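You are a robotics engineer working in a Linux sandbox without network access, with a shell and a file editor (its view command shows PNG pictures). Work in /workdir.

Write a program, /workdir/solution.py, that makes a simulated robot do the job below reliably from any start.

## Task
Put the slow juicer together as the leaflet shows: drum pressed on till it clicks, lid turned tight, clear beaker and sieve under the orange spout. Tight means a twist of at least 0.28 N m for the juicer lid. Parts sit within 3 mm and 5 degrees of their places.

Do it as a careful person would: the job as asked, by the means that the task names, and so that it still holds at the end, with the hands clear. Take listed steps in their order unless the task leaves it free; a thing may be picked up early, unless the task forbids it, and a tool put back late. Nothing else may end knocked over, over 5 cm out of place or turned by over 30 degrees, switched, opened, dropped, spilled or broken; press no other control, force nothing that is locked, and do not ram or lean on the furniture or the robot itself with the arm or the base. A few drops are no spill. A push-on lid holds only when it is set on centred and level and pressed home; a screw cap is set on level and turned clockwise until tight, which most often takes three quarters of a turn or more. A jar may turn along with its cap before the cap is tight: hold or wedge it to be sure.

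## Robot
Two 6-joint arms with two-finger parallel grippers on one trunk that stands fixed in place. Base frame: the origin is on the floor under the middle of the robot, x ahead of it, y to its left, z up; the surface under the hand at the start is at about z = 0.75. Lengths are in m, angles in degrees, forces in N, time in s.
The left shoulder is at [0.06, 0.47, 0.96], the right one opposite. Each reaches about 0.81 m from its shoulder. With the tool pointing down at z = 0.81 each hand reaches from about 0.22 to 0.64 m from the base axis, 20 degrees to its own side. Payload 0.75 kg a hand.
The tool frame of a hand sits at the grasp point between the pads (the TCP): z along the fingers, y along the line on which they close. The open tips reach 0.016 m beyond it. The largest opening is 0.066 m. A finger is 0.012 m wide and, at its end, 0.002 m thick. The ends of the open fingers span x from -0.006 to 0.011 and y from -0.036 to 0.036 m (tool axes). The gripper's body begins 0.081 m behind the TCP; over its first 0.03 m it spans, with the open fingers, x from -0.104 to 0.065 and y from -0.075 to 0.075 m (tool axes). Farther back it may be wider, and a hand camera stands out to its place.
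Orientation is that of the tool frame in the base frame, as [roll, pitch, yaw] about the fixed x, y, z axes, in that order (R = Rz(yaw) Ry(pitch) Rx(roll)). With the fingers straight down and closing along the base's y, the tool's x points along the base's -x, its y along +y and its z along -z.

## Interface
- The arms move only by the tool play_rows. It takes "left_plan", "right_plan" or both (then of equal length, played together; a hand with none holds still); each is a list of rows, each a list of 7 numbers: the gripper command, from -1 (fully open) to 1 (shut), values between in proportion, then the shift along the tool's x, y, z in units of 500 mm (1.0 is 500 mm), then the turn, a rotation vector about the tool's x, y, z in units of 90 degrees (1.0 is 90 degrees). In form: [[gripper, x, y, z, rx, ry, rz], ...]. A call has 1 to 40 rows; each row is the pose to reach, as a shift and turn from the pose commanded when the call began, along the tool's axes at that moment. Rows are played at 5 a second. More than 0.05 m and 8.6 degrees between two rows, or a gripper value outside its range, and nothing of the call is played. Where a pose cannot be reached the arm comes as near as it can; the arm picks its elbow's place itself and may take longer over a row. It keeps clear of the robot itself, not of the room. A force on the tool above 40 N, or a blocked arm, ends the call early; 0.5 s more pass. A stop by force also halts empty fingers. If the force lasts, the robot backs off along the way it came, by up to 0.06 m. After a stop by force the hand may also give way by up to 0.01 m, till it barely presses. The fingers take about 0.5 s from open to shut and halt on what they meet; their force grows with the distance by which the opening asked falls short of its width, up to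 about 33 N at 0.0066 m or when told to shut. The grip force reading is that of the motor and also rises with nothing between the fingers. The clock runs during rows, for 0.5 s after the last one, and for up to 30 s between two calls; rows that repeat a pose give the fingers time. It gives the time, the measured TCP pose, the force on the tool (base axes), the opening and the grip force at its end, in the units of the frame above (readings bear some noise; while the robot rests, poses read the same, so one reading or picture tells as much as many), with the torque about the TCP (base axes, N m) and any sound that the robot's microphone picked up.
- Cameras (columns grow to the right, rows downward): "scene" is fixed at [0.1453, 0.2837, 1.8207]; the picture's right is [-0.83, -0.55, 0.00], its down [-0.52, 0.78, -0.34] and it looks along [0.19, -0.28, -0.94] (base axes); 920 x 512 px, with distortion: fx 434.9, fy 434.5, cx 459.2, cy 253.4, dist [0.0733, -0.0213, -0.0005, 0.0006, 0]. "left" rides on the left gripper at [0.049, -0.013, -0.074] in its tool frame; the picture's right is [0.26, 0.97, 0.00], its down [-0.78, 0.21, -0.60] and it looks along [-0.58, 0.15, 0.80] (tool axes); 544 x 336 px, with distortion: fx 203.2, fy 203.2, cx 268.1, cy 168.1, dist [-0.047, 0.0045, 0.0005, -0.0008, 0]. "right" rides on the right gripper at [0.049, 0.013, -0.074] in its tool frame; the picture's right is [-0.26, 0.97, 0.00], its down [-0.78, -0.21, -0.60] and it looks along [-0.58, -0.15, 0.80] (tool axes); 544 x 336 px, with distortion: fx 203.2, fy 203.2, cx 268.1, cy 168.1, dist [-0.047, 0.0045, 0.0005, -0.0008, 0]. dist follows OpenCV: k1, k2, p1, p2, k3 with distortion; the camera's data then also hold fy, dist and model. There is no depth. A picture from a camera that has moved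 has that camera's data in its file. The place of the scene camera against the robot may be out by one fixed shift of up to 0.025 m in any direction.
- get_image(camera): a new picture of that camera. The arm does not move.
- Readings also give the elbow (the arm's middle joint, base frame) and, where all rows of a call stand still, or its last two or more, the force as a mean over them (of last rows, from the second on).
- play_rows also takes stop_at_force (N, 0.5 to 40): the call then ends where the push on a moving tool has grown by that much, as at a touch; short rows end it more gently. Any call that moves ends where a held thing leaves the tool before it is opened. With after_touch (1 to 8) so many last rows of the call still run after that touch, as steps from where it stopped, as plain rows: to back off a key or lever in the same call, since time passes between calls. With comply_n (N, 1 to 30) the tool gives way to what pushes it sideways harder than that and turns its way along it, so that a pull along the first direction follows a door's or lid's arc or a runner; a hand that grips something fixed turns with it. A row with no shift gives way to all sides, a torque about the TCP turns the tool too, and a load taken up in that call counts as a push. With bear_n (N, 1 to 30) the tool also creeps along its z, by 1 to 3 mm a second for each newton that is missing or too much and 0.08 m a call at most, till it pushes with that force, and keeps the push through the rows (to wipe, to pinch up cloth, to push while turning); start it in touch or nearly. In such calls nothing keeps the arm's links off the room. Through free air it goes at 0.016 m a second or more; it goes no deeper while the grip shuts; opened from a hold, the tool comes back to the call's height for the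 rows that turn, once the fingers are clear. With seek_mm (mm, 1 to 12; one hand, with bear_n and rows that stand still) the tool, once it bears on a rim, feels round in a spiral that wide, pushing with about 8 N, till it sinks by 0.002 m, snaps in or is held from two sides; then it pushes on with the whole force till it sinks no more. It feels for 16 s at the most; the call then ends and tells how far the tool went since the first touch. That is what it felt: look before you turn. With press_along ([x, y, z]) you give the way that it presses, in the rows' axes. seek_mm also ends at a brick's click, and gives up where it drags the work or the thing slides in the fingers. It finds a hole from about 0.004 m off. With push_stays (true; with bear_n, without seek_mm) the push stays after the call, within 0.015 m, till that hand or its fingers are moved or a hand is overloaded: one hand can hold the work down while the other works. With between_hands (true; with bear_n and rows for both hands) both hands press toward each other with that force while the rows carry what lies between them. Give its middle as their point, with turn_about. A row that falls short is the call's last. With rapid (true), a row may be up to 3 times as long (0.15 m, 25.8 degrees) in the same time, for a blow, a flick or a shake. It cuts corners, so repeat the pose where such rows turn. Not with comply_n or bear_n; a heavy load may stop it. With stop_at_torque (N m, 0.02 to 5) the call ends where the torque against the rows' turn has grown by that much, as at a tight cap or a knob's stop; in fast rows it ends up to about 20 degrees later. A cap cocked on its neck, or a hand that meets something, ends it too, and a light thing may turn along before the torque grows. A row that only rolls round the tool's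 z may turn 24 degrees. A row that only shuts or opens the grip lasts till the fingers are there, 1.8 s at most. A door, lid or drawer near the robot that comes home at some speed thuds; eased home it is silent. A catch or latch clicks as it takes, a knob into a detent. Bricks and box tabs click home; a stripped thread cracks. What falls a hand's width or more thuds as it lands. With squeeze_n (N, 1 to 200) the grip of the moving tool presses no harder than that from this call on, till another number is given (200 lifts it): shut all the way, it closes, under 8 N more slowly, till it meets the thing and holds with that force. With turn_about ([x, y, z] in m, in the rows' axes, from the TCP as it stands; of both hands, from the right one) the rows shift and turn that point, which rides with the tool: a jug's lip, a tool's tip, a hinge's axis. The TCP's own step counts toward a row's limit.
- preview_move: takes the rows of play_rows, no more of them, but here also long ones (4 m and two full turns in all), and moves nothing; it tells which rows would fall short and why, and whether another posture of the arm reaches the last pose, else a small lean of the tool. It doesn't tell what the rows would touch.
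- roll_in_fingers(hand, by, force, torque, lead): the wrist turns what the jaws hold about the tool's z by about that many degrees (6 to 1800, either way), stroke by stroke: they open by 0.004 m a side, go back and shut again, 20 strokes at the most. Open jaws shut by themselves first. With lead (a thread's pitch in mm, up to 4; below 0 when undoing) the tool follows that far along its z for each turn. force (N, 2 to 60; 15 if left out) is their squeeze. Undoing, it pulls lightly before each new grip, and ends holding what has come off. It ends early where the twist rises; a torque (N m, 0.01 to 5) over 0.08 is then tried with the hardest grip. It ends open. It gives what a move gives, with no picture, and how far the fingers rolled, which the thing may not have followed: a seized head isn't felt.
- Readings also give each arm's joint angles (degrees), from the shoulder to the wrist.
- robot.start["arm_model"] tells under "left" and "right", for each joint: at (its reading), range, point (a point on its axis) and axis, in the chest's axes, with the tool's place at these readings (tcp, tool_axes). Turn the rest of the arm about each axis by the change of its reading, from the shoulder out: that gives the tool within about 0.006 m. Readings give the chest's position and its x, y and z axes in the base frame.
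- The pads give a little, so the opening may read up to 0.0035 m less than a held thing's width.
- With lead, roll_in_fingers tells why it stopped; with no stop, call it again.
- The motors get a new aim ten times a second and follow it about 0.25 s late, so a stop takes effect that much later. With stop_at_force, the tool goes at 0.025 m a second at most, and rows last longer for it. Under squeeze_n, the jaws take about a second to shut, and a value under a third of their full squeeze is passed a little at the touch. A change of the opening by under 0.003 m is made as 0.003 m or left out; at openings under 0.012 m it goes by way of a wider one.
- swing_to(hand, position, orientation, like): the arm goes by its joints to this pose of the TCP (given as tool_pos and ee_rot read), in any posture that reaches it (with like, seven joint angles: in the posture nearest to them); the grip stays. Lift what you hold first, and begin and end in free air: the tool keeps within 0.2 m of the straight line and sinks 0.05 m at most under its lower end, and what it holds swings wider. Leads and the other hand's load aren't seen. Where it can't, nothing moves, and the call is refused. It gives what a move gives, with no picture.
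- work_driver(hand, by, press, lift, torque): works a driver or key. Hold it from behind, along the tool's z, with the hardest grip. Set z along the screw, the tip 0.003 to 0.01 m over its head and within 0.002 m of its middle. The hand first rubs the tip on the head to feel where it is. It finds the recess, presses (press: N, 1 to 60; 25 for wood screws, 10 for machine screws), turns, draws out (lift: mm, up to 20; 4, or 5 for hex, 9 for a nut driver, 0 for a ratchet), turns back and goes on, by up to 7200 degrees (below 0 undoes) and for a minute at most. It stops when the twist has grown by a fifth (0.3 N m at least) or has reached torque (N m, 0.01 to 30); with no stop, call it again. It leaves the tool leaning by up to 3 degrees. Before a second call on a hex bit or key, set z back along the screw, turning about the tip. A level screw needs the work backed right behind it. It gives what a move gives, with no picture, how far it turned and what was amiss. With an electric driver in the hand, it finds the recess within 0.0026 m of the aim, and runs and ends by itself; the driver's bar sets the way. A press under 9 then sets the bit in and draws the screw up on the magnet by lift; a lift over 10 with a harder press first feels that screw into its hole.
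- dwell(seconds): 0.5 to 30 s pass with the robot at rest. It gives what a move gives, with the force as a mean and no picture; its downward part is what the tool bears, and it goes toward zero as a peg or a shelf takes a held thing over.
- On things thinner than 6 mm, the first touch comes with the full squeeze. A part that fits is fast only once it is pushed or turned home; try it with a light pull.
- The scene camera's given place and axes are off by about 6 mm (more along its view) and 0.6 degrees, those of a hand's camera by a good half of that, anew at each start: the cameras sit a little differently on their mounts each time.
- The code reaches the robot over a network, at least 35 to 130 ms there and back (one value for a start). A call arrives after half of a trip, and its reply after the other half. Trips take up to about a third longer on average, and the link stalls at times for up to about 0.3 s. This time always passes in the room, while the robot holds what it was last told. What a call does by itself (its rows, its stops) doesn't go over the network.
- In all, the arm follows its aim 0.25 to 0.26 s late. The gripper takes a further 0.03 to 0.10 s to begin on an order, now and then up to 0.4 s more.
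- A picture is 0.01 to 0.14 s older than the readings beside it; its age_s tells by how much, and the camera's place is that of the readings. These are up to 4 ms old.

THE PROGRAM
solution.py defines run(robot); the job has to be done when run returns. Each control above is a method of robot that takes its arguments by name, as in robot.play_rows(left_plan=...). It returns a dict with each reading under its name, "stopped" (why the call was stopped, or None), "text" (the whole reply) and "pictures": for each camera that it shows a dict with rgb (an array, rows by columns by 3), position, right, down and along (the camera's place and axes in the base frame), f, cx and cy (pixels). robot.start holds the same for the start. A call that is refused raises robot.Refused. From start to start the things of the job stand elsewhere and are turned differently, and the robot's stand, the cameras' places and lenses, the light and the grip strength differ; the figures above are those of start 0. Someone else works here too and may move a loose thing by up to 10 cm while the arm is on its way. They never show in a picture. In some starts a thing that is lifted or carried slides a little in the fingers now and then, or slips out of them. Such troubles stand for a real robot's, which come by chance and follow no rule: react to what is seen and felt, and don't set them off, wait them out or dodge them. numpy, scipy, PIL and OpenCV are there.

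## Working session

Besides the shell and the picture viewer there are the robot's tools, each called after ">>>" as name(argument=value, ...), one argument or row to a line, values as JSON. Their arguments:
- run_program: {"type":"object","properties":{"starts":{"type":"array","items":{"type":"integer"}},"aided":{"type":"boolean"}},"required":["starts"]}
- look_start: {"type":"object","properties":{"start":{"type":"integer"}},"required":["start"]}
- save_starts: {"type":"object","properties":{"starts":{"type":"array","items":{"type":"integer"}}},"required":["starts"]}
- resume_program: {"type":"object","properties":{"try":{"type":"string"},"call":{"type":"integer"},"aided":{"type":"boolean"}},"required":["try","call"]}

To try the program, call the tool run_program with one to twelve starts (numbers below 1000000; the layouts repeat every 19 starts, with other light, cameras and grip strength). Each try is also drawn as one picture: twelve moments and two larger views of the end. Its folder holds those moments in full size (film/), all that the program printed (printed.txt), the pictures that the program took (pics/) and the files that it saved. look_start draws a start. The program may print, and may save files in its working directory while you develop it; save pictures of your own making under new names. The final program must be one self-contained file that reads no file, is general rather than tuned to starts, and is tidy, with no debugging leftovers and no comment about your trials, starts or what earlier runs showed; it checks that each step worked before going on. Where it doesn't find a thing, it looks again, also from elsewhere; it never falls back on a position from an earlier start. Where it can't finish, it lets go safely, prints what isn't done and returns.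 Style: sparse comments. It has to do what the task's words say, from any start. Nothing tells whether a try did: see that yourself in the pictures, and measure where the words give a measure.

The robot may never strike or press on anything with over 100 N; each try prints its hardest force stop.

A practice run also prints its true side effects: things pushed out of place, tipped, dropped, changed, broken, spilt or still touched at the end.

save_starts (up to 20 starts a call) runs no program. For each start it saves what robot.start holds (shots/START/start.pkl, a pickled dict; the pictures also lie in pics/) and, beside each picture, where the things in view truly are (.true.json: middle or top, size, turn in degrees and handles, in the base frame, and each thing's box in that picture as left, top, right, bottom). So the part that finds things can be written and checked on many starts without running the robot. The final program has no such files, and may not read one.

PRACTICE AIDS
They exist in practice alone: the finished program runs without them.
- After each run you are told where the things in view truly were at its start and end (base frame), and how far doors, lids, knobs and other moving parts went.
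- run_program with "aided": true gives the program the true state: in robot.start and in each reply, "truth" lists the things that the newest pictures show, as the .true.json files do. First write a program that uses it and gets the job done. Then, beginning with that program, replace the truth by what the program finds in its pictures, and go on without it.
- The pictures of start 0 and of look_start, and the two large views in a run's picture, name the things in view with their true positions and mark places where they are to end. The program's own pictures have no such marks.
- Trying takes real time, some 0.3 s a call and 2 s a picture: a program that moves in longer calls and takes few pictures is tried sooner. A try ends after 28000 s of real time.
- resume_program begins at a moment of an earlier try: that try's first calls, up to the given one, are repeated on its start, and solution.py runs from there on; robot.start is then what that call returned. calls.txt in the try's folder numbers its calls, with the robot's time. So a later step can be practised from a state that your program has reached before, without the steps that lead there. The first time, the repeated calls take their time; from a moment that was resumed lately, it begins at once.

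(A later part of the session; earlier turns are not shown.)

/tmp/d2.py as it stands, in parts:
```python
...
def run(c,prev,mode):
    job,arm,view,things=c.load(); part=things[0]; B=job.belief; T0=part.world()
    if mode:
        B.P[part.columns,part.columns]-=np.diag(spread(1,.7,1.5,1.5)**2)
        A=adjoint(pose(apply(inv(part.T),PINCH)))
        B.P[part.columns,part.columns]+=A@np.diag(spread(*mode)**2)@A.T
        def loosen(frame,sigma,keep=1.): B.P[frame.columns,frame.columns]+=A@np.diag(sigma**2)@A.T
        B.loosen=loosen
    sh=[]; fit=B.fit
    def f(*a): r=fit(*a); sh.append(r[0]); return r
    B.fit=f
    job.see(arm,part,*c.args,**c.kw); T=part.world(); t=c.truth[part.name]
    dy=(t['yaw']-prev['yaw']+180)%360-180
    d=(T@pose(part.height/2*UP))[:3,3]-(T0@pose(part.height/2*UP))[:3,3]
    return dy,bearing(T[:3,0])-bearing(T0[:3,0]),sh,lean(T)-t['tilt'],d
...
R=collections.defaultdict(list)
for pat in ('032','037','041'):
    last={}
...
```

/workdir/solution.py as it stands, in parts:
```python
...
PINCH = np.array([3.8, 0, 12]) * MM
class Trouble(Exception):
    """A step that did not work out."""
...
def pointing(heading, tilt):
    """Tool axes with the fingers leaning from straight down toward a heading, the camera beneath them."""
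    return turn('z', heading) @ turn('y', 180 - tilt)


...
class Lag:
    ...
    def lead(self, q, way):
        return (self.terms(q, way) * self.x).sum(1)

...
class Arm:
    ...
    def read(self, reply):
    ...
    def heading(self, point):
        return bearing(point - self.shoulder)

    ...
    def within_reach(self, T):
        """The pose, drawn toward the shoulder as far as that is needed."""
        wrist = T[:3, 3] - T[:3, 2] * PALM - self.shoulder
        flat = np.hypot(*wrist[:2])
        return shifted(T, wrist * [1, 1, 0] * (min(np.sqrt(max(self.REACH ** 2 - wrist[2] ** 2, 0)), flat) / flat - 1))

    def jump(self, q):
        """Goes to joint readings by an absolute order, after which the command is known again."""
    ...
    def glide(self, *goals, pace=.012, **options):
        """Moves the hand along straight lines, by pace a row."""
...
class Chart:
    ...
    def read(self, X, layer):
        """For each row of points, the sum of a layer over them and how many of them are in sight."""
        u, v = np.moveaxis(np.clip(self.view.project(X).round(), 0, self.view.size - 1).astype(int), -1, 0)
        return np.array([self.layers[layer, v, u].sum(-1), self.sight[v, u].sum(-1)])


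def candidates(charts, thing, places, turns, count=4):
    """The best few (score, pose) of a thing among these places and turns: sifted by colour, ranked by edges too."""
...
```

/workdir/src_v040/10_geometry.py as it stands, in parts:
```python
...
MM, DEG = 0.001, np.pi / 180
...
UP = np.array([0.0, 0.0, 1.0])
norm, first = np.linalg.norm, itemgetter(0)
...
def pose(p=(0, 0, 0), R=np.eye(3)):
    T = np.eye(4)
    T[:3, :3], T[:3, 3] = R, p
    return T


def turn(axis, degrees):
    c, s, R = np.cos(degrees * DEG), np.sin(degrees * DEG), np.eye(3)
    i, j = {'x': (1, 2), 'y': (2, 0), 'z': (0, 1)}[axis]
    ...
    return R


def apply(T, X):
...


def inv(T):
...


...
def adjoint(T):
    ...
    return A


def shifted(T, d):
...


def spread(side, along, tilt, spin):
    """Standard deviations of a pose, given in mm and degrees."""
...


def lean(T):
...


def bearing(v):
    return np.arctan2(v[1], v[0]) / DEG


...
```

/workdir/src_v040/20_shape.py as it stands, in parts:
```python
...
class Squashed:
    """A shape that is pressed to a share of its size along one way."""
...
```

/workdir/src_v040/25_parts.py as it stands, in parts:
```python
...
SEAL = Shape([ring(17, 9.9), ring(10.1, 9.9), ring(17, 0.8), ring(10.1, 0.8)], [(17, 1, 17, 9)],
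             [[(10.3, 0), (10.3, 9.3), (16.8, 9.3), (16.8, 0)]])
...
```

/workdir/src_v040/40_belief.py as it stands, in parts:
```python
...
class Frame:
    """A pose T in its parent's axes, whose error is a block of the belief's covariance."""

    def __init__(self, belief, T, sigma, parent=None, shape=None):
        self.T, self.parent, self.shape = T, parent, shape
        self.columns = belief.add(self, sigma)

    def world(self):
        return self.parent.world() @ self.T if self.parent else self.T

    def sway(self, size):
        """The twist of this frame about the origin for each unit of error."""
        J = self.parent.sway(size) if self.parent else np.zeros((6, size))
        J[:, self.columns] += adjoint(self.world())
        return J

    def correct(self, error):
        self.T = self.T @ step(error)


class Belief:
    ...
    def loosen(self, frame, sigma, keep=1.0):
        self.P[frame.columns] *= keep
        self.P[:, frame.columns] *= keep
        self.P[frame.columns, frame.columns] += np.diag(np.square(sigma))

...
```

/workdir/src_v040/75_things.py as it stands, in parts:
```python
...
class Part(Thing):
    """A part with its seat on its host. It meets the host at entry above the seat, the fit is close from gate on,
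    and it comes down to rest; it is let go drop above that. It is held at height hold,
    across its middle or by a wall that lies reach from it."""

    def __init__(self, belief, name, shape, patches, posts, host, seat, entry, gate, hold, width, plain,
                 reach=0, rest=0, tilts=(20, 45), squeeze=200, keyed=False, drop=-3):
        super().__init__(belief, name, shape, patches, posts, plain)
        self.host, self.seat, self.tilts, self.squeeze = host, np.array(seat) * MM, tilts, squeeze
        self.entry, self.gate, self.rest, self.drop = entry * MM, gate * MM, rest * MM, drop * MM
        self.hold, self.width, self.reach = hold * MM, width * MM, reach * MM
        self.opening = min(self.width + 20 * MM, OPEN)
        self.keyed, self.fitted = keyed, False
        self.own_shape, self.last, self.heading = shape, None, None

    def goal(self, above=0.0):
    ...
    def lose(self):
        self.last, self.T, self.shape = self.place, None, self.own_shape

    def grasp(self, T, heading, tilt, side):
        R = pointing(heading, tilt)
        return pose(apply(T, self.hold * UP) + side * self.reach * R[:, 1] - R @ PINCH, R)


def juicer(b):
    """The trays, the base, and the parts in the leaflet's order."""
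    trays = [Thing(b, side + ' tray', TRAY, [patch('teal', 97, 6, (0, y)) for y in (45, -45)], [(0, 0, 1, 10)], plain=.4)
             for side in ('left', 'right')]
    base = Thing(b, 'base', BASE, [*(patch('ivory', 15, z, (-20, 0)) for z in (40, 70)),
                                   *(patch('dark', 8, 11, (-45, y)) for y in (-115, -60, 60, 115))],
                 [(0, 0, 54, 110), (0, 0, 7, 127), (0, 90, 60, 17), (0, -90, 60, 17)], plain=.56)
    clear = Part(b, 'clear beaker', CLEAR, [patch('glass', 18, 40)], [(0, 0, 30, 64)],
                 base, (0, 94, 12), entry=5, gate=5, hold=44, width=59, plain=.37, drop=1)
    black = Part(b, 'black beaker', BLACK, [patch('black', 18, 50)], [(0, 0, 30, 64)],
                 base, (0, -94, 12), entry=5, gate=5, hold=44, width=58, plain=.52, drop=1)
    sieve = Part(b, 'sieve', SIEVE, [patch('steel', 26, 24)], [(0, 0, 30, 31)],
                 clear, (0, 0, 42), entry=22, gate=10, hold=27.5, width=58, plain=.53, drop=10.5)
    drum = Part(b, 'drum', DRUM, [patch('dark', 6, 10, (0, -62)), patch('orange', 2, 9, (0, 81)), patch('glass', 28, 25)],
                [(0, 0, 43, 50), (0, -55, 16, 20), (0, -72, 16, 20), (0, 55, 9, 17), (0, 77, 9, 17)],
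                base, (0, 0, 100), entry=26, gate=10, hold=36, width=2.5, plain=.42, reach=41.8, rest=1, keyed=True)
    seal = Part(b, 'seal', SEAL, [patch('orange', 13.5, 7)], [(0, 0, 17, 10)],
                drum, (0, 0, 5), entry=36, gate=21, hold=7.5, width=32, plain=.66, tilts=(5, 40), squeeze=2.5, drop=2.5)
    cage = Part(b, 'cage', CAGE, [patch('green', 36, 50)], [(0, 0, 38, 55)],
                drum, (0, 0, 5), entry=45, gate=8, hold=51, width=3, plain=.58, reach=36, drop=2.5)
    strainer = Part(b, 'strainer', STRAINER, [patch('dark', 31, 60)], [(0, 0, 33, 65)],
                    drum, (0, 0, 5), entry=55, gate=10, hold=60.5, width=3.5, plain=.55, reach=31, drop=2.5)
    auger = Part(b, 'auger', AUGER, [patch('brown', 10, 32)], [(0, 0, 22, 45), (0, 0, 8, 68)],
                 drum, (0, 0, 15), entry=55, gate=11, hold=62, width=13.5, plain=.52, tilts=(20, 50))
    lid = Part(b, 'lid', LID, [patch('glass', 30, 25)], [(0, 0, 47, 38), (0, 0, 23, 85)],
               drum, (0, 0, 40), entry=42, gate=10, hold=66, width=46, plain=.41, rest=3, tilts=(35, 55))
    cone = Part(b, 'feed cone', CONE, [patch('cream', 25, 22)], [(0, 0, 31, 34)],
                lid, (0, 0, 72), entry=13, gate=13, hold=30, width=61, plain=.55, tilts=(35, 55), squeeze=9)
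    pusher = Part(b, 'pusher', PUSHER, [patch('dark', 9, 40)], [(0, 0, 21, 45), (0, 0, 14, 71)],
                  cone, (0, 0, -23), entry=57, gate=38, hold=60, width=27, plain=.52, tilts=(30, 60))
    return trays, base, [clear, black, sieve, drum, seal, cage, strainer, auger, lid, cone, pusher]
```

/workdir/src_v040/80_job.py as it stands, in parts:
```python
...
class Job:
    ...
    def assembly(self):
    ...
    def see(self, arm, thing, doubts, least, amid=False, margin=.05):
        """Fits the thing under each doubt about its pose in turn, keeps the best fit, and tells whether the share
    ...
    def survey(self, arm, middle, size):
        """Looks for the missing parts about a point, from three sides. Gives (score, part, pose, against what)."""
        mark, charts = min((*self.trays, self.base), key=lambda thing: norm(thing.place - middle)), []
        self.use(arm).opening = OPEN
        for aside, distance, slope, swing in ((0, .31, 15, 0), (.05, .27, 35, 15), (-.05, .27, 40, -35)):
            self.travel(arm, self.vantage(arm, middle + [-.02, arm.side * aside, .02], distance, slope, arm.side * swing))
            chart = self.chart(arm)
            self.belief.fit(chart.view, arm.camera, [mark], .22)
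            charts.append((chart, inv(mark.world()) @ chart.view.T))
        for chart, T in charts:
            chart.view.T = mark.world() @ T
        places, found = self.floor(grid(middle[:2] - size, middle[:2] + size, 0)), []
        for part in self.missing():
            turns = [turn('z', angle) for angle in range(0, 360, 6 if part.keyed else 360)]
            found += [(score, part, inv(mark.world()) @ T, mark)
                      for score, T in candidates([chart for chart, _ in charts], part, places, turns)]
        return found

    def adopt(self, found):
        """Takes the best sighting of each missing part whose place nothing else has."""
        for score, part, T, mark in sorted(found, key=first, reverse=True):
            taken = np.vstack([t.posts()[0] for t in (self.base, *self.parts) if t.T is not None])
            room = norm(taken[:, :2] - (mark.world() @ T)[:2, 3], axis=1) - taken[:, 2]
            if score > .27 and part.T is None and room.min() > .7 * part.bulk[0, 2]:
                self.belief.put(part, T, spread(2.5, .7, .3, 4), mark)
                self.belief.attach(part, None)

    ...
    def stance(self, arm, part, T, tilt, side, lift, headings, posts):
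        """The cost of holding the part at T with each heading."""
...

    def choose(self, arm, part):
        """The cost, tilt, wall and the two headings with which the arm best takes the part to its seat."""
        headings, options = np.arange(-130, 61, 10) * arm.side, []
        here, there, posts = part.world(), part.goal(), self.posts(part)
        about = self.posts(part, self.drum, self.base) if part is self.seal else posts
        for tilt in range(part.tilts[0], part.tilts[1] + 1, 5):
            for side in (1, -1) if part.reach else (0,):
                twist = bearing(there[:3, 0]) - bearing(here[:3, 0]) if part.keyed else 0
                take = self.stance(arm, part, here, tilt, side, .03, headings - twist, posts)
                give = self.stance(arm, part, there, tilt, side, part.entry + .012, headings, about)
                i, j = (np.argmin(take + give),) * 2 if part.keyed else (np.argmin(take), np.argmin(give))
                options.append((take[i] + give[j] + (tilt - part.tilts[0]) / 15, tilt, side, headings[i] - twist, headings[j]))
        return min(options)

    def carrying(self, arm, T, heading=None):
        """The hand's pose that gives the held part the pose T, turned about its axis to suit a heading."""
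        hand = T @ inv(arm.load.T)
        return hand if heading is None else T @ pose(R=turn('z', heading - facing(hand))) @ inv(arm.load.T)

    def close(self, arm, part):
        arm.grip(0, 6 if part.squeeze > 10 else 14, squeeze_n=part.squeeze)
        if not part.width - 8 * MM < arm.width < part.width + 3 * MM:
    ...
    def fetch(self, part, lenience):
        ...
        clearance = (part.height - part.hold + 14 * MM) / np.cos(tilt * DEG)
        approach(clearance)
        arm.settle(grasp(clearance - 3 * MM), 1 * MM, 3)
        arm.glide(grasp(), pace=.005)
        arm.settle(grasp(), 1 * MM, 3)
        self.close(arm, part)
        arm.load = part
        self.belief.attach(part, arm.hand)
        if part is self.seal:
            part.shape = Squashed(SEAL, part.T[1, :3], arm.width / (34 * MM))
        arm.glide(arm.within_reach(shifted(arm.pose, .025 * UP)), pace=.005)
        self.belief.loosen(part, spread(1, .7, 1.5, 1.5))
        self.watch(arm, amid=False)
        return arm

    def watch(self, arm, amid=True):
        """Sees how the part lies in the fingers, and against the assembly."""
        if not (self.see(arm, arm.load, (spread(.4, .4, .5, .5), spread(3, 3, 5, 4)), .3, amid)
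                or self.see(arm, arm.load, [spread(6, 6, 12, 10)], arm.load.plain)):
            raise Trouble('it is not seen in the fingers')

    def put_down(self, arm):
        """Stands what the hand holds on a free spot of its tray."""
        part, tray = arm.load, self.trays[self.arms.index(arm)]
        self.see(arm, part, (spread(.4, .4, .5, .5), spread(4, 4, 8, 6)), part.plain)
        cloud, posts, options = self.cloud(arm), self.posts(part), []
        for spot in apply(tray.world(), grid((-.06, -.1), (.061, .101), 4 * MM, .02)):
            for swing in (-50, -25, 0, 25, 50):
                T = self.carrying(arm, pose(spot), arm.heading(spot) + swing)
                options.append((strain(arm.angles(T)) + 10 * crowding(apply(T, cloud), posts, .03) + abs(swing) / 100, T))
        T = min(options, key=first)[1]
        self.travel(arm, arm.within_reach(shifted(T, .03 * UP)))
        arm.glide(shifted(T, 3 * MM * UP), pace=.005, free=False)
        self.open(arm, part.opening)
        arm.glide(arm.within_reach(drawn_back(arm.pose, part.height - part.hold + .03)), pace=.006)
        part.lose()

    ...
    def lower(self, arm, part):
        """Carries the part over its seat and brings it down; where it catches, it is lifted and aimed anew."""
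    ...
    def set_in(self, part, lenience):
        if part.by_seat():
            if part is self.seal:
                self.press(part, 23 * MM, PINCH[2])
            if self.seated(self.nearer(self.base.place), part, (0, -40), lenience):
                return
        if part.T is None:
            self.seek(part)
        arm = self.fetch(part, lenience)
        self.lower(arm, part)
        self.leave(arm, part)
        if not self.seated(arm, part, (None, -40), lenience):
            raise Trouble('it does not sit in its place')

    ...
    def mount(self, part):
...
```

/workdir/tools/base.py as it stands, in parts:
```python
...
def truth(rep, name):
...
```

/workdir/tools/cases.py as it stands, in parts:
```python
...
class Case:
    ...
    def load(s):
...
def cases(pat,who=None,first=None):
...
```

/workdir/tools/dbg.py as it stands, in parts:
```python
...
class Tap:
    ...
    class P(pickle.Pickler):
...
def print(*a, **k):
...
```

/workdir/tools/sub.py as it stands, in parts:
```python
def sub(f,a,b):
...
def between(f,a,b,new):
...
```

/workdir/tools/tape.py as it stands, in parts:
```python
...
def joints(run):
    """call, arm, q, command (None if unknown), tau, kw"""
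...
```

View /workdir/view/m.png

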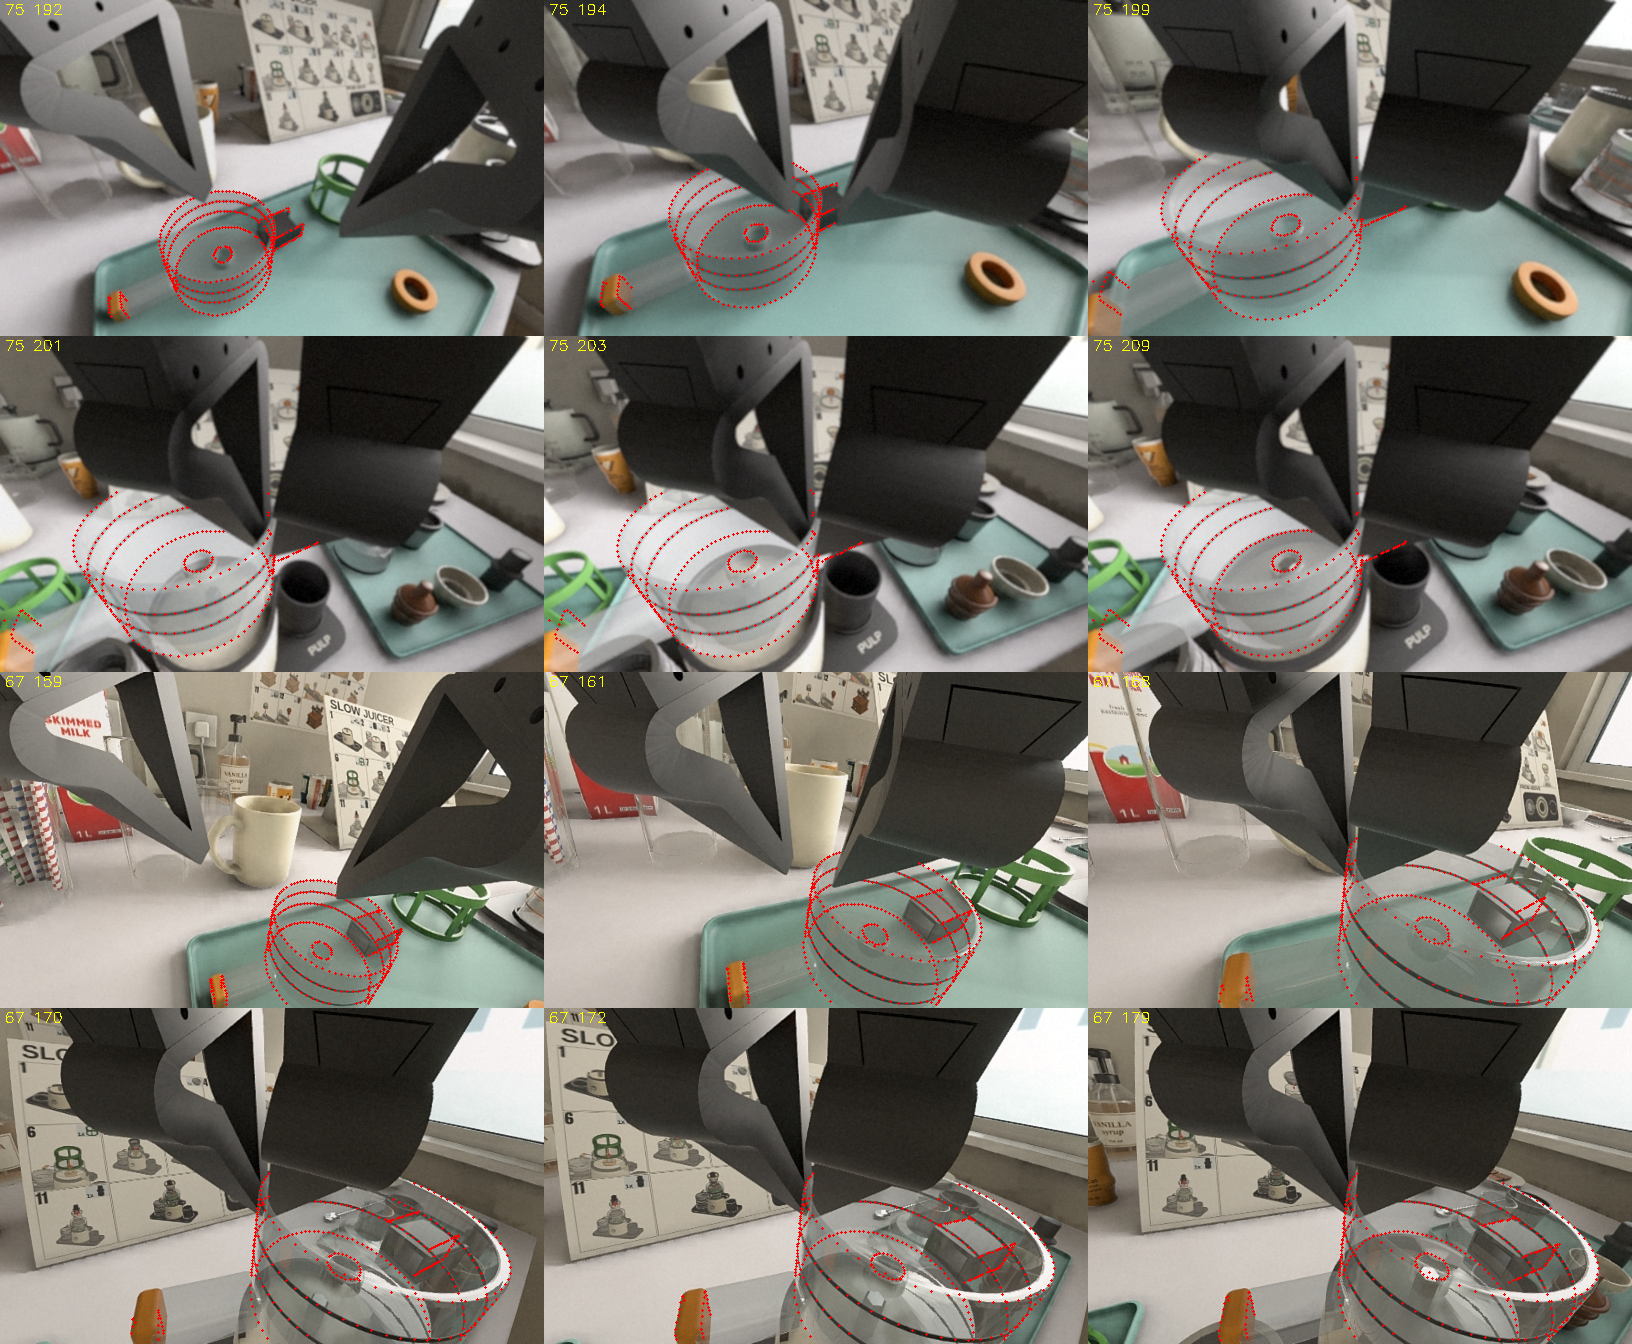

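```bash
cd /workdir; sed -i "s/job.see(arm,part,\*c.args,\*\*c.kw)/job.see(arm,part,(spread(.4,.4,.5,.5),spread(3,3,5,4)),.3)/" /tmp/d2.py; python3 /tmp/d2.py drum
```

```text
45 drum true dyaw 5.0   1.8 [0.64 0.64] lean+0.3 |   4.0 [0.64 0.64] lean+0.4 |   3.9 [0.63 0.64] lean+0.4
46 drum true dyaw 0.0   0.0 [0.63 0.63] lean+0.1 |   0.0 [0.63 0.63] lean+0.1 |   0.0 [0.63 0.63] lean+0.1
47 drum true dyaw -3.0  -2.7 [0.65 0.66] lean+0.2 |  -2.8 [0.66 0.66] lean+0.3 |  -2.8 [0.66 0.66] lean+0.3
48 drum true dyaw -1.0  -1.0 [0.68 0.68] lean+0.2 |  -1.0 [0.68 0.68] lean+0.2 |  -1.0 [0.68 0.68] lean+0.2
49 drum true dyaw 0.0  -0.6 [0.7 0.7] lean+0.3 |  -0.6 [0.7 0.7] lean+0.3 |  -0.6 [0.7 0.7] lean+0.3
50 drum true dyaw 0.0  -0.4 [0.71 0.72] lean-0.1 |  -0.4 [0.72 0.72] lean-0.1 |  -0.4 [0.72 0.72] lean-0.1
51 drum true dyaw 1.0   0.7 [0.7 0.7] lean+0.4 |   0.7 [0.7 0.7] lean+0.4 |   0.7 [0.7 0.7] lean+0.4
52 drum true dyaw -1.0  -1.2 [0.7 0.7] lean+0.2 |  -1.2 [0.7 0.7] lean+0.2 |  -1.2 [0.7 0.7] lean+0.2
53 drum true dyaw 2.0   1.2 [0.63 0.63] lean+0.4 |   1.2 [0.63 0.63] lean+0.3 |   1.2 [0.63 0.63] lean+0.3
54 drum true dyaw 3.0   2.7 [0.69 0.69] lean+0.1 |   2.8 [0.69 0.69] lean+0.1 |   2.7 [0.69 0.69] lean+0.1
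56 drum true dyaw -1.0  -1.0 [0.58 0.58] lean+0.4 |  -1.0 [0.58 0.58] lean+0.4 |  -1.0 [0.58 0.58] lean+0.4
55 drum true dyaw 2.0   1.6 [0.64 0.64] lean+0.2 |   1.6 [0.64 0.64] lean+0.2 |   1.6 [0.65 0.64] lean+0.2
57 drum true dyaw -1.0  -0.3 [0.68 0.68] lean+0.4 |  -0.3 [0.68 0.68] lean+0.4 |  -0.3 [0.68 0.68] lean+0.3
58 drum true dyaw 1.0   0.9 [0.67 0.67] lean+0.7 |   0.9 [0.67 0.67] lean+0.6 |   0.9 [0.68 0.67] lean+0.6
59 drum true dyaw -1.0  -0.7 [0.67 0.67] lean+0.4 |  -0.7 [0.67 0.67] lean+0.4 |  -0.7 [0.67 0.67] lean+0.4
60 drum true dyaw 2.0   1.7 [0.67 0.67] lean+0.3 |   1.7 [0.67 0.67] lean+0.3 |   1.7 [0.67 0.67] lean+0.3
61 drum true dyaw -1.0  -0.4 [0.69 0.69] lean-0.6 |  -0.4 [0.69 0.69] lean-0.6 |  -0.4 [0.69 0.69] lean-0.6
62 drum true dyaw -1.0  -1.6 [0.71 0.71] lean+0.5 |  -1.6 [0.71 0.71] lean+0.5 |  -1.6 [0.71 0.71] lean+0.5
63 drum true dyaw 0.0   0.6 [0.66 0.66] lean+0.3 |   0.6 [0.66 0.66] lean+0.3 |   0.6 [0.66 0.66] lean+0.3
64 drum true dyaw -1.0  -1.4 [0.64 0.64] lean-0.4 |  -1.3 [0.64 0.65] lean-0.4 |  -1.3 [0.64 0.64] lean-0.4
66 drum true dyaw -5.0  -4.8 [0.65 0.66] lean+0.2 |  -4.8 [0.65 0.65] lean+0.2 |  -4.8 [0.66 0.66] lean+0.2
67 drum true dyaw -5.0   1.3 [0.62 0.66] lean-0.2 |  -4.8 [0.66 0.66] lean-0.2 |  -4.7 [0.65 0.66] lean-0.2
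68 drum true dyaw 2.0   1.7 [0.66 0.66] lean-0.5 |   1.7 [0.66 0.66] lean-0.5 |   1.7 [0.66 0.66] lean-0.5
69 drum true dyaw 2.0   1.5 [0.66 0.66] lean+0.3 |   1.5 [0.66 0.67] lean+0.3 |   1.5 [0.66 0.67] lean+0.3
70 drum true dyaw 1.0   1.0 [0.72 0.73] lean+0.2 |   1.1 [0.73 0.72] lean+0.1 |   1.0 [0.73 0.72] lean+0.2
71 drum true dyaw -1.0  -0.6 [0.63 0.63] lean+0.3 |  -0.6 [0.63 0.63] lean+0.3 |  -0.6 [0.63 0.63] lean+0.3
72 drum true dyaw 0.0  -0.2 [0.69 0.69] lean-0.2 |  -0.2 [0.69 0.69] lean-0.2 |  -0.2 [0.69 0.69] lean-0.2
73 drum true dyaw 4.0   2.9 [0.64 0.64] lean+0.2 |   2.9 [0.64 0.64] lean+0.2 |   2.9 [0.64 0.64] lean+0.2
74 drum true dyaw -1.0  -0.3 [0.59 0.59] lean-0.4 |  -0.3 [0.59 0.59] lean-0.4 |  -0.3 [0.59 0.59] lean-0.4
75 drum true dyaw 5.0  -2.6 [0.53 0.54] lean+0.2 |   5.1 [0.58 0.54] lean+0.1 |   5.1 [0.58 0.54] lean+0.2
75 drum true dyaw -4.0   1.0 [0.52 0.53] lean-0.5 |  -4.0 [0.53 0.53] lean-0.5 |  -3.9 [0.53 0.53] lean-0.5
75 drum true dyaw -6.0  -0.1 [0.58 0.58] lean-0.8 |  -5.1 [0.58 0.58] lean-0.8 |  -5.2 [0.58 0.58] lean-0.8
75 drum true dyaw -5.0   0.6 [0.59 0.59] lean-1.2 |  -4.5 [0.58 0.58] lean-1.2 |  -4.5 [0.58 0.58] lean-1.2
75 drum true dyaw -4.0  -2.9 [0.57 0.58] lean-0.7 |  -5.0 [0.58 0.59] lean-0.7 |  -4.6 [0.58 0.58] lean-0.7
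76 drum true dyaw 0.0   0.7 [0.63 0.64] lean+0.3 |   0.7 [0.64 0.63] lean+0.2 |   0.7 [0.64 0.64] lean+0.2
77 drum true dyaw -1.0  -1.0 [0.73 0.73] lean-0.3 |  -1.0 [0.73 0.73] lean-0.3 |  -1.0 [0.73 0.73] lean-0.3
78 drum true dyaw -2.0  -1.4 [0.69 0.69] lean+0.3 |  -1.4 [0.69 0.69] lean+0.3 |  -1.4 [0.69 0.69] lean+0.3
79 drum true dyaw 3.0   2.2 [0.61 0.61] lean-0.2 |   2.3 [0.61 0.62] lean-0.2 |   2.3 [0.61 0.61] lean-0.2
drum rms yaw [2.33 0.52 0.51] max [7.64 1.09 1.12] lean rms [0.41 0.4  0.41] share [0.65 0.65 0.65]
```

```bash
cd /workdir; cat > /tmp/d3.py <<'E'
import sys; sys.path.insert(0,'/workdir/tools')
from cases import *
for pat in ('041_start68','041_start70','041_start73','041_start76','041_start79','037_start57','037_start63','037_start66','032_start48','032_start46'):
  out=[]
  for c in [c for c in cases(pat,who=['watch'],first=['seal'])][:4]:
    e=[]
    for mode in (0,1):
        job,arm,view,things=c.load(); part=things[0]
        if mode: part.shape=Squashed(SEAL,part.T[1,:3],arm.width/(34*MM))
        job.see(arm,part,(spread(.4,.4,.5,.5),spread(3,3,5,4)),.3,len(things)>1)
        t,b=c.truth.get('seal'),c.truth.get('base')
        if t and b and len(things)>1:
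            tt=turn('z',-b['yaw']-90)@(np.array(t['centre'])-[*b['centre'][:2],.75])
            e.append(round(norm(apply(inv(job.base.world())@part.world(),[0,0,.005])-tt)*1000,1))
    out.append((round(arm.width*1000),[float(x) for x in e]))
  print(pat,out)
E
python3 /tmp/d3.py
```

```text
041_start68 [(31, []), (31, [0.9, 0.9]), (31, [0.7, 0.7]), (31, [0.8, 0.8])]
041_start70 [(28, []), (28, [0.3, 0.3]), (28, [1.2, 1.2]), (28, [0.6, 0.6])]
041_start73 [(29, []), (29, [1.4, 1.4]), (29, [1.8, 1.8]), (29, [1.7, 1.6])]
041_start76 [(28, []), (28, [1.1, 1.1]), (28, [0.5, 0.5]), (28, [0.9, 0.9])]
041_start79 [(29, []), (29, [0.9, 0.9]), (29, [1.0, 1.0]), (29, [1.8, 1.8])]
037_start57 [(28, []), (28, [1.0, 1.0]), (28, [0.9, 0.9]), (28, [0.9, 0.8])]
037_start63 [(29, []), (29, [3.6, 3.6]), (29, [3.5, 3.6]), (29, [2.7, 2.7])]
037_start66 [(28, []), (28, [2.8, 2.7]), (28, [2.5, 2.4]), (28, [2.4, 2.4])]
032_start48 [(28, []), (28, [2.9, 3.0]), (28, [2.6, 2.6]), (28, [2.8, 2.7])]
032_start46 [(28, []), (28, [2.1, 2.1]), (28, [2.3, 2.3]), (28, [2.2, 2.2])]
```

```bash
cd /workdir; sed -i "s/^MODES=.*/MODES=[None,(.7,.7,2,3)]/; s/('032','037','041')/('037','041')/" /tmp/d2.py; (python3 /tmp/d2.py "clear beaker,black beaker,sieve,seal,cage" | grep rms > /tmp/o1 &  python3 /tmp/d2.py "strainer,auger,lid,feed cone,pusher" | grep rms > /tmp/o2; wait); cat /tmp/o1 /tmp/o2; sed -i "s/\]\[:4\]:/][4:6]:/" /tmp/d3.py; python3 /tmp/d3.py
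```

```text
clear beaker rms yaw [0.29 0.31] max [1.   1.05] lean rms [0.35 0.35] share [0.69 0.69]
black beaker rms yaw [0.41 0.39] max [1.   0.98] lean rms [0.48 0.48] share [0.74 0.74]
sieve rms yaw [0.78 0.75] max [2.   1.96] lean rms [0.61 0.62] share [0.81 0.81]
seal rms yaw [2.41 2.42] max [7.04 6.81] lean rms [1.01 1.11] share [0.85 0.85]
cage rms yaw [2.72 0.91] max [7.   1.68] lean rms [0.42 0.42] share [0.73 0.74]
strainer rms yaw [2.16 0.92] max [4.   1.62] lean rms [0.35 0.37] share [0.76 0.76]
auger rms yaw [0.48 0.5 ] max [1.01 1.23] lean rms [0.75 0.78] share [0.67 0.67]
lid rms yaw [0.74 0.74] max [3.01 2.98] lean rms [0.5  0.55] share [0.62 0.62]
feed cone rms yaw [0.74 0.73] max [2.   2.01] lean rms [0.51 0.53] share [0.74 0.74]
pusher rms yaw [0.64 0.64] max [1.01 1.2 ] lean rms [1.41 1.32] share [0.71 0.71]
041_start68 [(34, [6.7, 0.6]), (34, [6.3, 0.9])]
041_start70 [(34, [4.5, 0.4]), (34, [4.8, 2.0])]
041_start73 [(33, [11.1, 2.1]), (33, [12.4, 2.9])]
041_start76 [(34, [3.7, 0.2]), (34, [4.5, 2.0])]
041_start79 [(33, [1.7, 1.5]), (33, [1.8, 1.7])]
037_start57 [(34, [2.6, 0.4]), (34, [3.0, 1.5])]
037_start63 [(29, [3.0, 3.0])]
037_start66 [(28, [2.2, 2.3])]
032_start48 [(28, [2.5, 2.5])]
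032_start46 [(33, [2.0, 1.7])]
```

```bash
cd /workdir/tools; cat > /tmp/e3.py <<'E'
from sub import *
# doubts about a pivot
sub('40_belief.py','''    """A pose T in its parent's axes, whose error is a block of the belief's covariance."""
''','''    """A pose T in its parent's axes, whose error is a block of the belief's covariance.
    Doubts about it are given in the axes of its pivot."""
    pivot = np.eye(4)
''')
sub('40_belief.py','''        self.P[frame.columns] *= keep
''','''        root = adjoint(frame.pivot) * sigma
        self.P[frame.columns] *= keep
''')
sub('40_belief.py',"self.P[frame.columns, frame.columns] += np.diag(np.square(sigma))","self.P[frame.columns, frame.columns] += root @ root.T")
sub('75_things.py',"self.last, self.T, self.shape = self.place, None, self.own_shape","self.last, self.T, self.shape, self.pivot = self.place, None, self.own_shape, np.eye(4)")
sub('80_job.py','''        if part is self.seal:
            part.shape = Squashed(SEAL, part.T[1, :3], arm.width / (34 * MM))
        arm.glide(arm.within_reach(shifted(arm.pose, .025 * UP)), pace=.005)
        self.belief.loosen(part, spread(1, .7, 1.5, 1.5))
''','''        part.pivot = pose(apply(inv(part.T), PINCH))
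        arm.glide(arm.within_reach(shifted(arm.pose, .025 * UP)), pace=.005)
        self.belief.loosen(part, spread(.7, .7, 2, 3))
''')
sub('80_job.py','''        """Sees how the part lies in the fingers, and against the assembly."""
''','''        """Sees how the part lies in the fingers, and against the assembly."""
        if arm.load is self.seal:
            self.seal.shape = Squashed(SEAL, self.seal.T[1, :3], arm.width / (34 * MM))
''')
# parts on their sides
sub('75_things.py',''' across its middle or by a wall that lies reach from it."""''',''' across its middle or by a wall that lies reach from it. Fallen on its side, it has the lean and height lies."""''')
sub('75_things.py',"keyed=False, drop=-3):","keyed=False, drop=-3, lies=None):")
sub('75_things.py',"self.keyed, self.fitted = keyed, False","self.keyed, self.lies, self.fitted = keyed, lies, False")
sub('75_things.py','''    def grasp(self, T, heading, tilt, side):
        R = pointing(heading, tilt)
''','''    def postures(self):
        """The turns in which it is looked for, with the height of its origin."""
        yield [turn('z', angle) for angle in range(0, 360, 6 if self.keyed else 360)], 0
        if self.lies and self.last is not None:
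            yield [turn('z', angle) @ turn('y', self.lies[0]) for angle in range(0, 360, 10)], self.lies[1] * MM

    def grasp(self, T, heading, tilt, side):
        """The hand's pose for holding it at T. On its side it is taken from its top end, whatever the heading."""
        R = pointing(bearing(-tilt * T[:3, 2]) if fallen(T) else heading, tilt)
''')
sub('10_geometry.py','''def bearing(v):''','''def fallen(T):
    return lean(T) > 50


def bearing(v):''')
for a,l in (("plain=.37, drop=1)",(90,29.5)),("plain=.52, drop=1)",(90,29.2)),("plain=.53, drop=10.5)",(66,18.5)),("reach=36, drop=2.5)",(90,37.5)),("reach=31, drop=2.5)",(79,22)),("tilts=(20, 50))",(80,16)),("squeeze=9)",(65,17)),("tilts=(30, 60))",(83,15.7))):
    sub('75_things.py',a,a[:-1]+f', lies={l})')
between('80_job.py',"            turns = [turn('z', angle) for angle in range(0, 360, 6 if part.keyed else 360)]","        return found",'''            for turns, height in part.postures():
                found += [(score, part, inv(mark.world()) @ T, mark)
                          for score, T in candidates([chart for chart, _ in charts], part, places + height * UP, turns)]
''')
sub('80_job.py','''            room = norm(taken[:, :2] - (mark.world() @ T)[:2, 3], axis=1) - taken[:, 2]
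            if score > .27 and part.T is None and room.min() > .7 * part.bulk[0, 2]:
''','''            middle = part.height / 2 * UP
            room = norm(taken[:, :2] - apply(mark.world() @ T, middle)[:2], axis=1) - taken[:, 2]
            if score > .27 and part.T is None and room.min() > .7 * part.bulk[0, 2]:
                part.pivot = pose(middle, T[:3, :3].T)
''')
between('80_job.py',"    def choose(self, arm, part):","    def carrying(",'''    def choose(self, arm, part):
        """The cost, tilt, wall and the two headings with which the arm best takes the part to its seat,
        or, if it has fallen, stands it up."""
        headings, options = np.arange(-130, 61, 10) * arm.side, []
        here, there, posts = part.world(), part.goal(), self.posts(part)
        about = self.posts(part, self.drum, self.base) if part is self.seal else posts
        twist = bearing(there[:3, 0]) - bearing(here[:3, 0]) if part.keyed else 0
        for side in (1, -1) if part.reach else (0,):
            for tilt in range(part.tilts[0], part.tilts[1] + 1, 5):
                if fallen(here):
                    for rest in (lean(here) - tilt, tilt - lean(here)):
                        take, = self.stance(arm, part, here, rest, side, .03, [arm.heading(part.place)], posts)
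                        options.append((take + ((abs(rest) - tilt) / 40) ** 2, rest, side, None, None))
                    continue
                take = self.stance(arm, part, here, tilt, side, .03, headings - twist, posts)
                give = self.stance(arm, part, there, tilt, side, part.entry + .012, headings, about)
                i, j = (np.argmin(take + give),) * 2 if part.keyed else (np.argmin(take), np.argmin(give))
                options.append((take[i] + give[j] + (tilt - part.tilts[0]) / 15, tilt, side, headings[i] - twist, headings[j]))
        return min(options, key=first)

''')
sub('80_job.py',"            for swing in (-50, -25, 0, 25, 50):","            for swing in range(-150, 151, 25):")
sub('80_job.py','''        arm = self.fetch(part, lenience)
        self.lower(arm, part)
''','''        if fallen(part.world()):
            self.put_down(self.fetch(part, lenience))
            raise Trouble('it lay on its side and has been stood up')
        arm = self.fetch(part, lenience)
        self.lower(arm, part)
''')
E
PYTHONPATH=. python3 /tmp/e3.py; cd ..; cat > tools/x12.py <<'E'

def resume(job, tag):
    arm = job.arms[1]; arm.read(job.robot.start); job.arms[0].read(job.robot.start)
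    for a in job.arms:
        a.command, a.synced = a.joints.q + a.lag.lead(a.joints.q, 0), False
        a.jump(a.joints.q)
    part = job.parts[6]; part.lose()
    job.mount(part)
E
python3 tools/build.py dbg x12 041_start73:273; sed -i 's/^STATE = (273,/STATE = (286,/' solution.py; grep -n "def thawed" -A14 tools/dbg.py | tail -5
```

```text
/workdir/runs/041_start73/state_273_before_strainer.bin
1695 lines
63-    return job
64-def checkpoint(job, tag):
65-    open(f'state_{TAP.n}_{tag.replace(" ", "_")}.bin', 'wb').write(frozen(job)); print(f'== [{TAP.n}] {tag}  cpu {time.process_time():.0f}')
66-import builtins
67-LOG = []
```

>>> resume_program(
  try="041_start73",
  call=286,
  aided=true,
)

```text
start 73: the program ran to its end; ended at 555 s after 8 calls; force stops 0; side effects: none; picture: runs/042_start73/film.png
truly, at the start (base frame, m): slow juicer base middle [0.464, -0.046, 0.813], turned -93.0 degrees; green wiper cage middle [0.382, 0.158, 0.781], turned -92.0 degrees; clear juice beaker middle [0.276, 0.367, 0.786], turned -92.0 degrees; froth sieve middle [0.273, 0.273, 0.769], turned -92.0 degrees; orange seal middle [0.27, 0.191, 0.759], turned -92.0 degrees; cone strainer middle [0.389, -0.407, 0.786], turned -89.0 degrees; black pulp beaker middle [0.391, -0.501, 0.786], turned -89.0 degrees; brown auger middle [0.268, -0.294, 0.788], turned -89.0 degrees; cream feed cone middle [0.276, -0.385, 0.771], turned -89.0 degrees; black pusher middle [0.278, -0.479, 0.79], turned -89.0 degrees; juicing drum middle [0.386, 0.315, 0.779], turned -92.0 degrees; juicer lid middle [0.38, -0.297, 0.796], turned -89.0 degrees; right juicer tray middle [0.332, -0.392, 0.756], turned -89.0 degrees; bar spoon middle [0.475, -0.41,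 0.754], turned 88.0 degrees; blue ice cream ball middle [0.563, -0.32, 0.779], turned -10.0 degrees; green ice cream ball middle [0.581, -0.288, 0.779], turned -50.0 degrees
truly, at the end (base frame, m): slow juicer base middle [0.287, -0.063, 0.813], turned -97.0 degrees; green wiper cage middle [0.288, -0.063, 0.883], turned -118.0 degrees; clear juice beaker middle [0.299, 0.03, 0.794], turned -91.0 degrees; froth sieve middle [0.299, 0.03, 0.819], turned -69.0 degrees; orange seal middle [0.287, -0.063, 0.86], turned -107.0 degrees; cone strainer middle [0.324, -0.399, 0.781], turned 128.0 degrees; black pulp beaker middle [0.275, -0.156, 0.794], turned -59.0 degrees; brown auger middle [0.268, -0.294, 0.788], turned -89.0 degrees; cream feed cone middle [0.263, -0.38, 0.771], turned -94.0 degrees; black pusher middle [0.278, -0.479, 0.79], turned -89.0 degrees; juicing drum middle [0.287, -0.062, 0.875], turned -97.0 degrees; juicer lid middle [0.377, -0.291, 0.796], turned -90.0 degrees; right juicer tray middle [0.332, -0.392, 0.756], turned -89.0 degrees; bar spoon middle [0.475, -0.41, 0.754], turned 88.0 degrees; blue ice cream ball middle [0.563, -0.32, 0.779], turned -10.0 degrees; green ice cream ball middle [0.578, -0.333, 0.767], turned 150.0 degrees
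[294] CRASH Traceback (most recent call last):
  File "solution.py", line 1679, in run
    if STATE: tap.first = STATE[0]; resume(thawed(base64.b64decode(STATE[1]), tap), STATE[2])
```

```bash
cd /workdir; tail -22 runs/042_start73/log.txt | cut -c1-200
```

```text
    self.put_down(self.fetch(part, lenience))
                  ~~~~~~~~~~^^^^^^^^^^^^^^^^
  File "solution.py", line 1224, in fetch
    (cost, tilt, side, heading, goal_heading), arm = min(((self.choose(a, part), a) for a in self.arms), key=first)
                                                     ~~~^^^^^^^^^^^^^^^^^^^^^^^^^^^^^^^^^^^^^^^^^^^^^^^^^^^^^^^^^^^
  File "solution.py", line 1224, in <genexpr>
    (cost, tilt, side, heading, goal_heading), arm = min(((self.choose(a, part), a) for a in self.arms), key=first)
                                                           ~~~~~~~~~~~^^^^^^^^^
  File "solution.py", line 1645, in g
    if after: after(job, r, *a)
              ~~~~~^^^^^^^^^^^^
  File "solution.py", line 1648, in <lambda>
    wrap('choose', lambda job, r, arm, part: print('  choose', part.name, arm.name, np.round(r, 1).tolist()))
                                                                                    ~~~~~~~~^^^^^^
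    return _wrapfunc(a, 'round', decimals=decimals, out=out)
    return _wrapit(obj, method, *args, **kwds)
    result = getattr(arr, method)(*args, **kwds)
TypeError: unsupported operand type(s) for *: 'NoneType' and 'float'
```

```bash
cd /workdir; sed -i 's/rest, side, None, None))/rest, side, 0, 0))/' src/80_job.py; python3 tools/build.py dbg x12 041_start73:273; sed -i 's/^STATE = (273,/STATE = (286,/' solution.py
```

```text
/workdir/runs/041_start73/state_273_before_strainer.bin
1695 lines
```

>>> resume_program(
  try="041_start73",
  call=286,
  aided=true,
)

```text
start 73: the program ran to its end; ended at 838 s after 122 calls; force stops 0; side effects: none; picture: runs/043_start73/film.png
truly, at the start (base frame, m): slow juicer base middle [0.464, -0.046, 0.813], turned -93.0 degrees; green wiper cage middle [0.382, 0.158, 0.781], turned -92.0 degrees; clear juice beaker middle [0.276, 0.367, 0.786], turned -92.0 degrees; froth sieve middle [0.273, 0.273, 0.769], turned -92.0 degrees; orange seal middle [0.27, 0.191, 0.759], turned -92.0 degrees; cone strainer middle [0.389, -0.407, 0.786], turned -89.0 degrees; black pulp beaker middle [0.391, -0.501, 0.786], turned -89.0 degrees; brown auger middle [0.268, -0.294, 0.788], turned -89.0 degrees; cream feed cone middle [0.276, -0.385, 0.771], turned -89.0 degrees; black pusher middle [0.278, -0.479, 0.79], turned -89.0 degrees; juicing drum middle [0.386, 0.315, 0.779], turned -92.0 degrees; juicer lid middle [0.38, -0.297, 0.796], turned -89.0 degrees; right juicer tray middle [0.332, -0.392, 0.756], turned -89.0 degrees; bar spoon middle [0.475, -0.41, 0.754], turned 88.0 degrees; blue ice cream ball middle [0.563, -0.32, 0.779], turned -10.0 degrees; green ice cream ball middle [0.581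, -0.288, 0.779], turned -50.0 degrees
truly, at the end (base frame, m): slow juicer base middle [0.287, -0.063, 0.813], turned -97.0 degrees; green wiper cage middle [0.288, -0.063, 0.883], turned -118.0 degrees; clear juice beaker middle [0.299, 0.03, 0.794], turned -91.0 degrees; froth sieve middle [0.299, 0.03, 0.819], turned -69.0 degrees; orange seal middle [0.287, -0.063, 0.86], turned -107.0 degrees; cone strainer middle [0.324, -0.399, 0.781], turned 128.0 degrees; black pulp beaker middle [0.275, -0.156, 0.794], turned -59.0 degrees; brown auger middle [0.268, -0.294, 0.788], turned -89.0 degrees; cream feed cone middle [0.263, -0.38, 0.771], turned -94.0 degrees; black pusher middle [0.278, -0.479, 0.79], turned -89.0 degrees; juicing drum middle [0.287, -0.062, 0.875], turned -97.0 degrees; juicer lid middle [0.377, -0.291, 0.796], turned -90.0 degrees; right juicer tray middle [0.332, -0.392, 0.756], turned -89.0 degrees; paper straw middle [0.495, 0.58, 0.858], turned 145.0 degrees; paper straw middle [0.502, 0.586, 0.858], turned 134.0 degrees; paper straw middle [0.522, 0.531, 0.858], turned -84.0 degrees
[296] Strainer: it is not where it was.
[325] Strainer: it is not where it was.
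[371] Strainer: it was not found.
[400] Strainer: the right arm was held up.
[402] Strainer: the right arm was held up.
[404] Strainer: the right arm was held up.
[406] Strainer: the right arm was held up.
[408] Strainer: the right arm was held up.
[408] CRASH Traceback (most recent call last):
  File "solution.py", line 1679, in run
    if STATE: tap.first = STATE[0]; resume(thawed(base64.b64decode(STATE[1]), tap), STATE[2])
```

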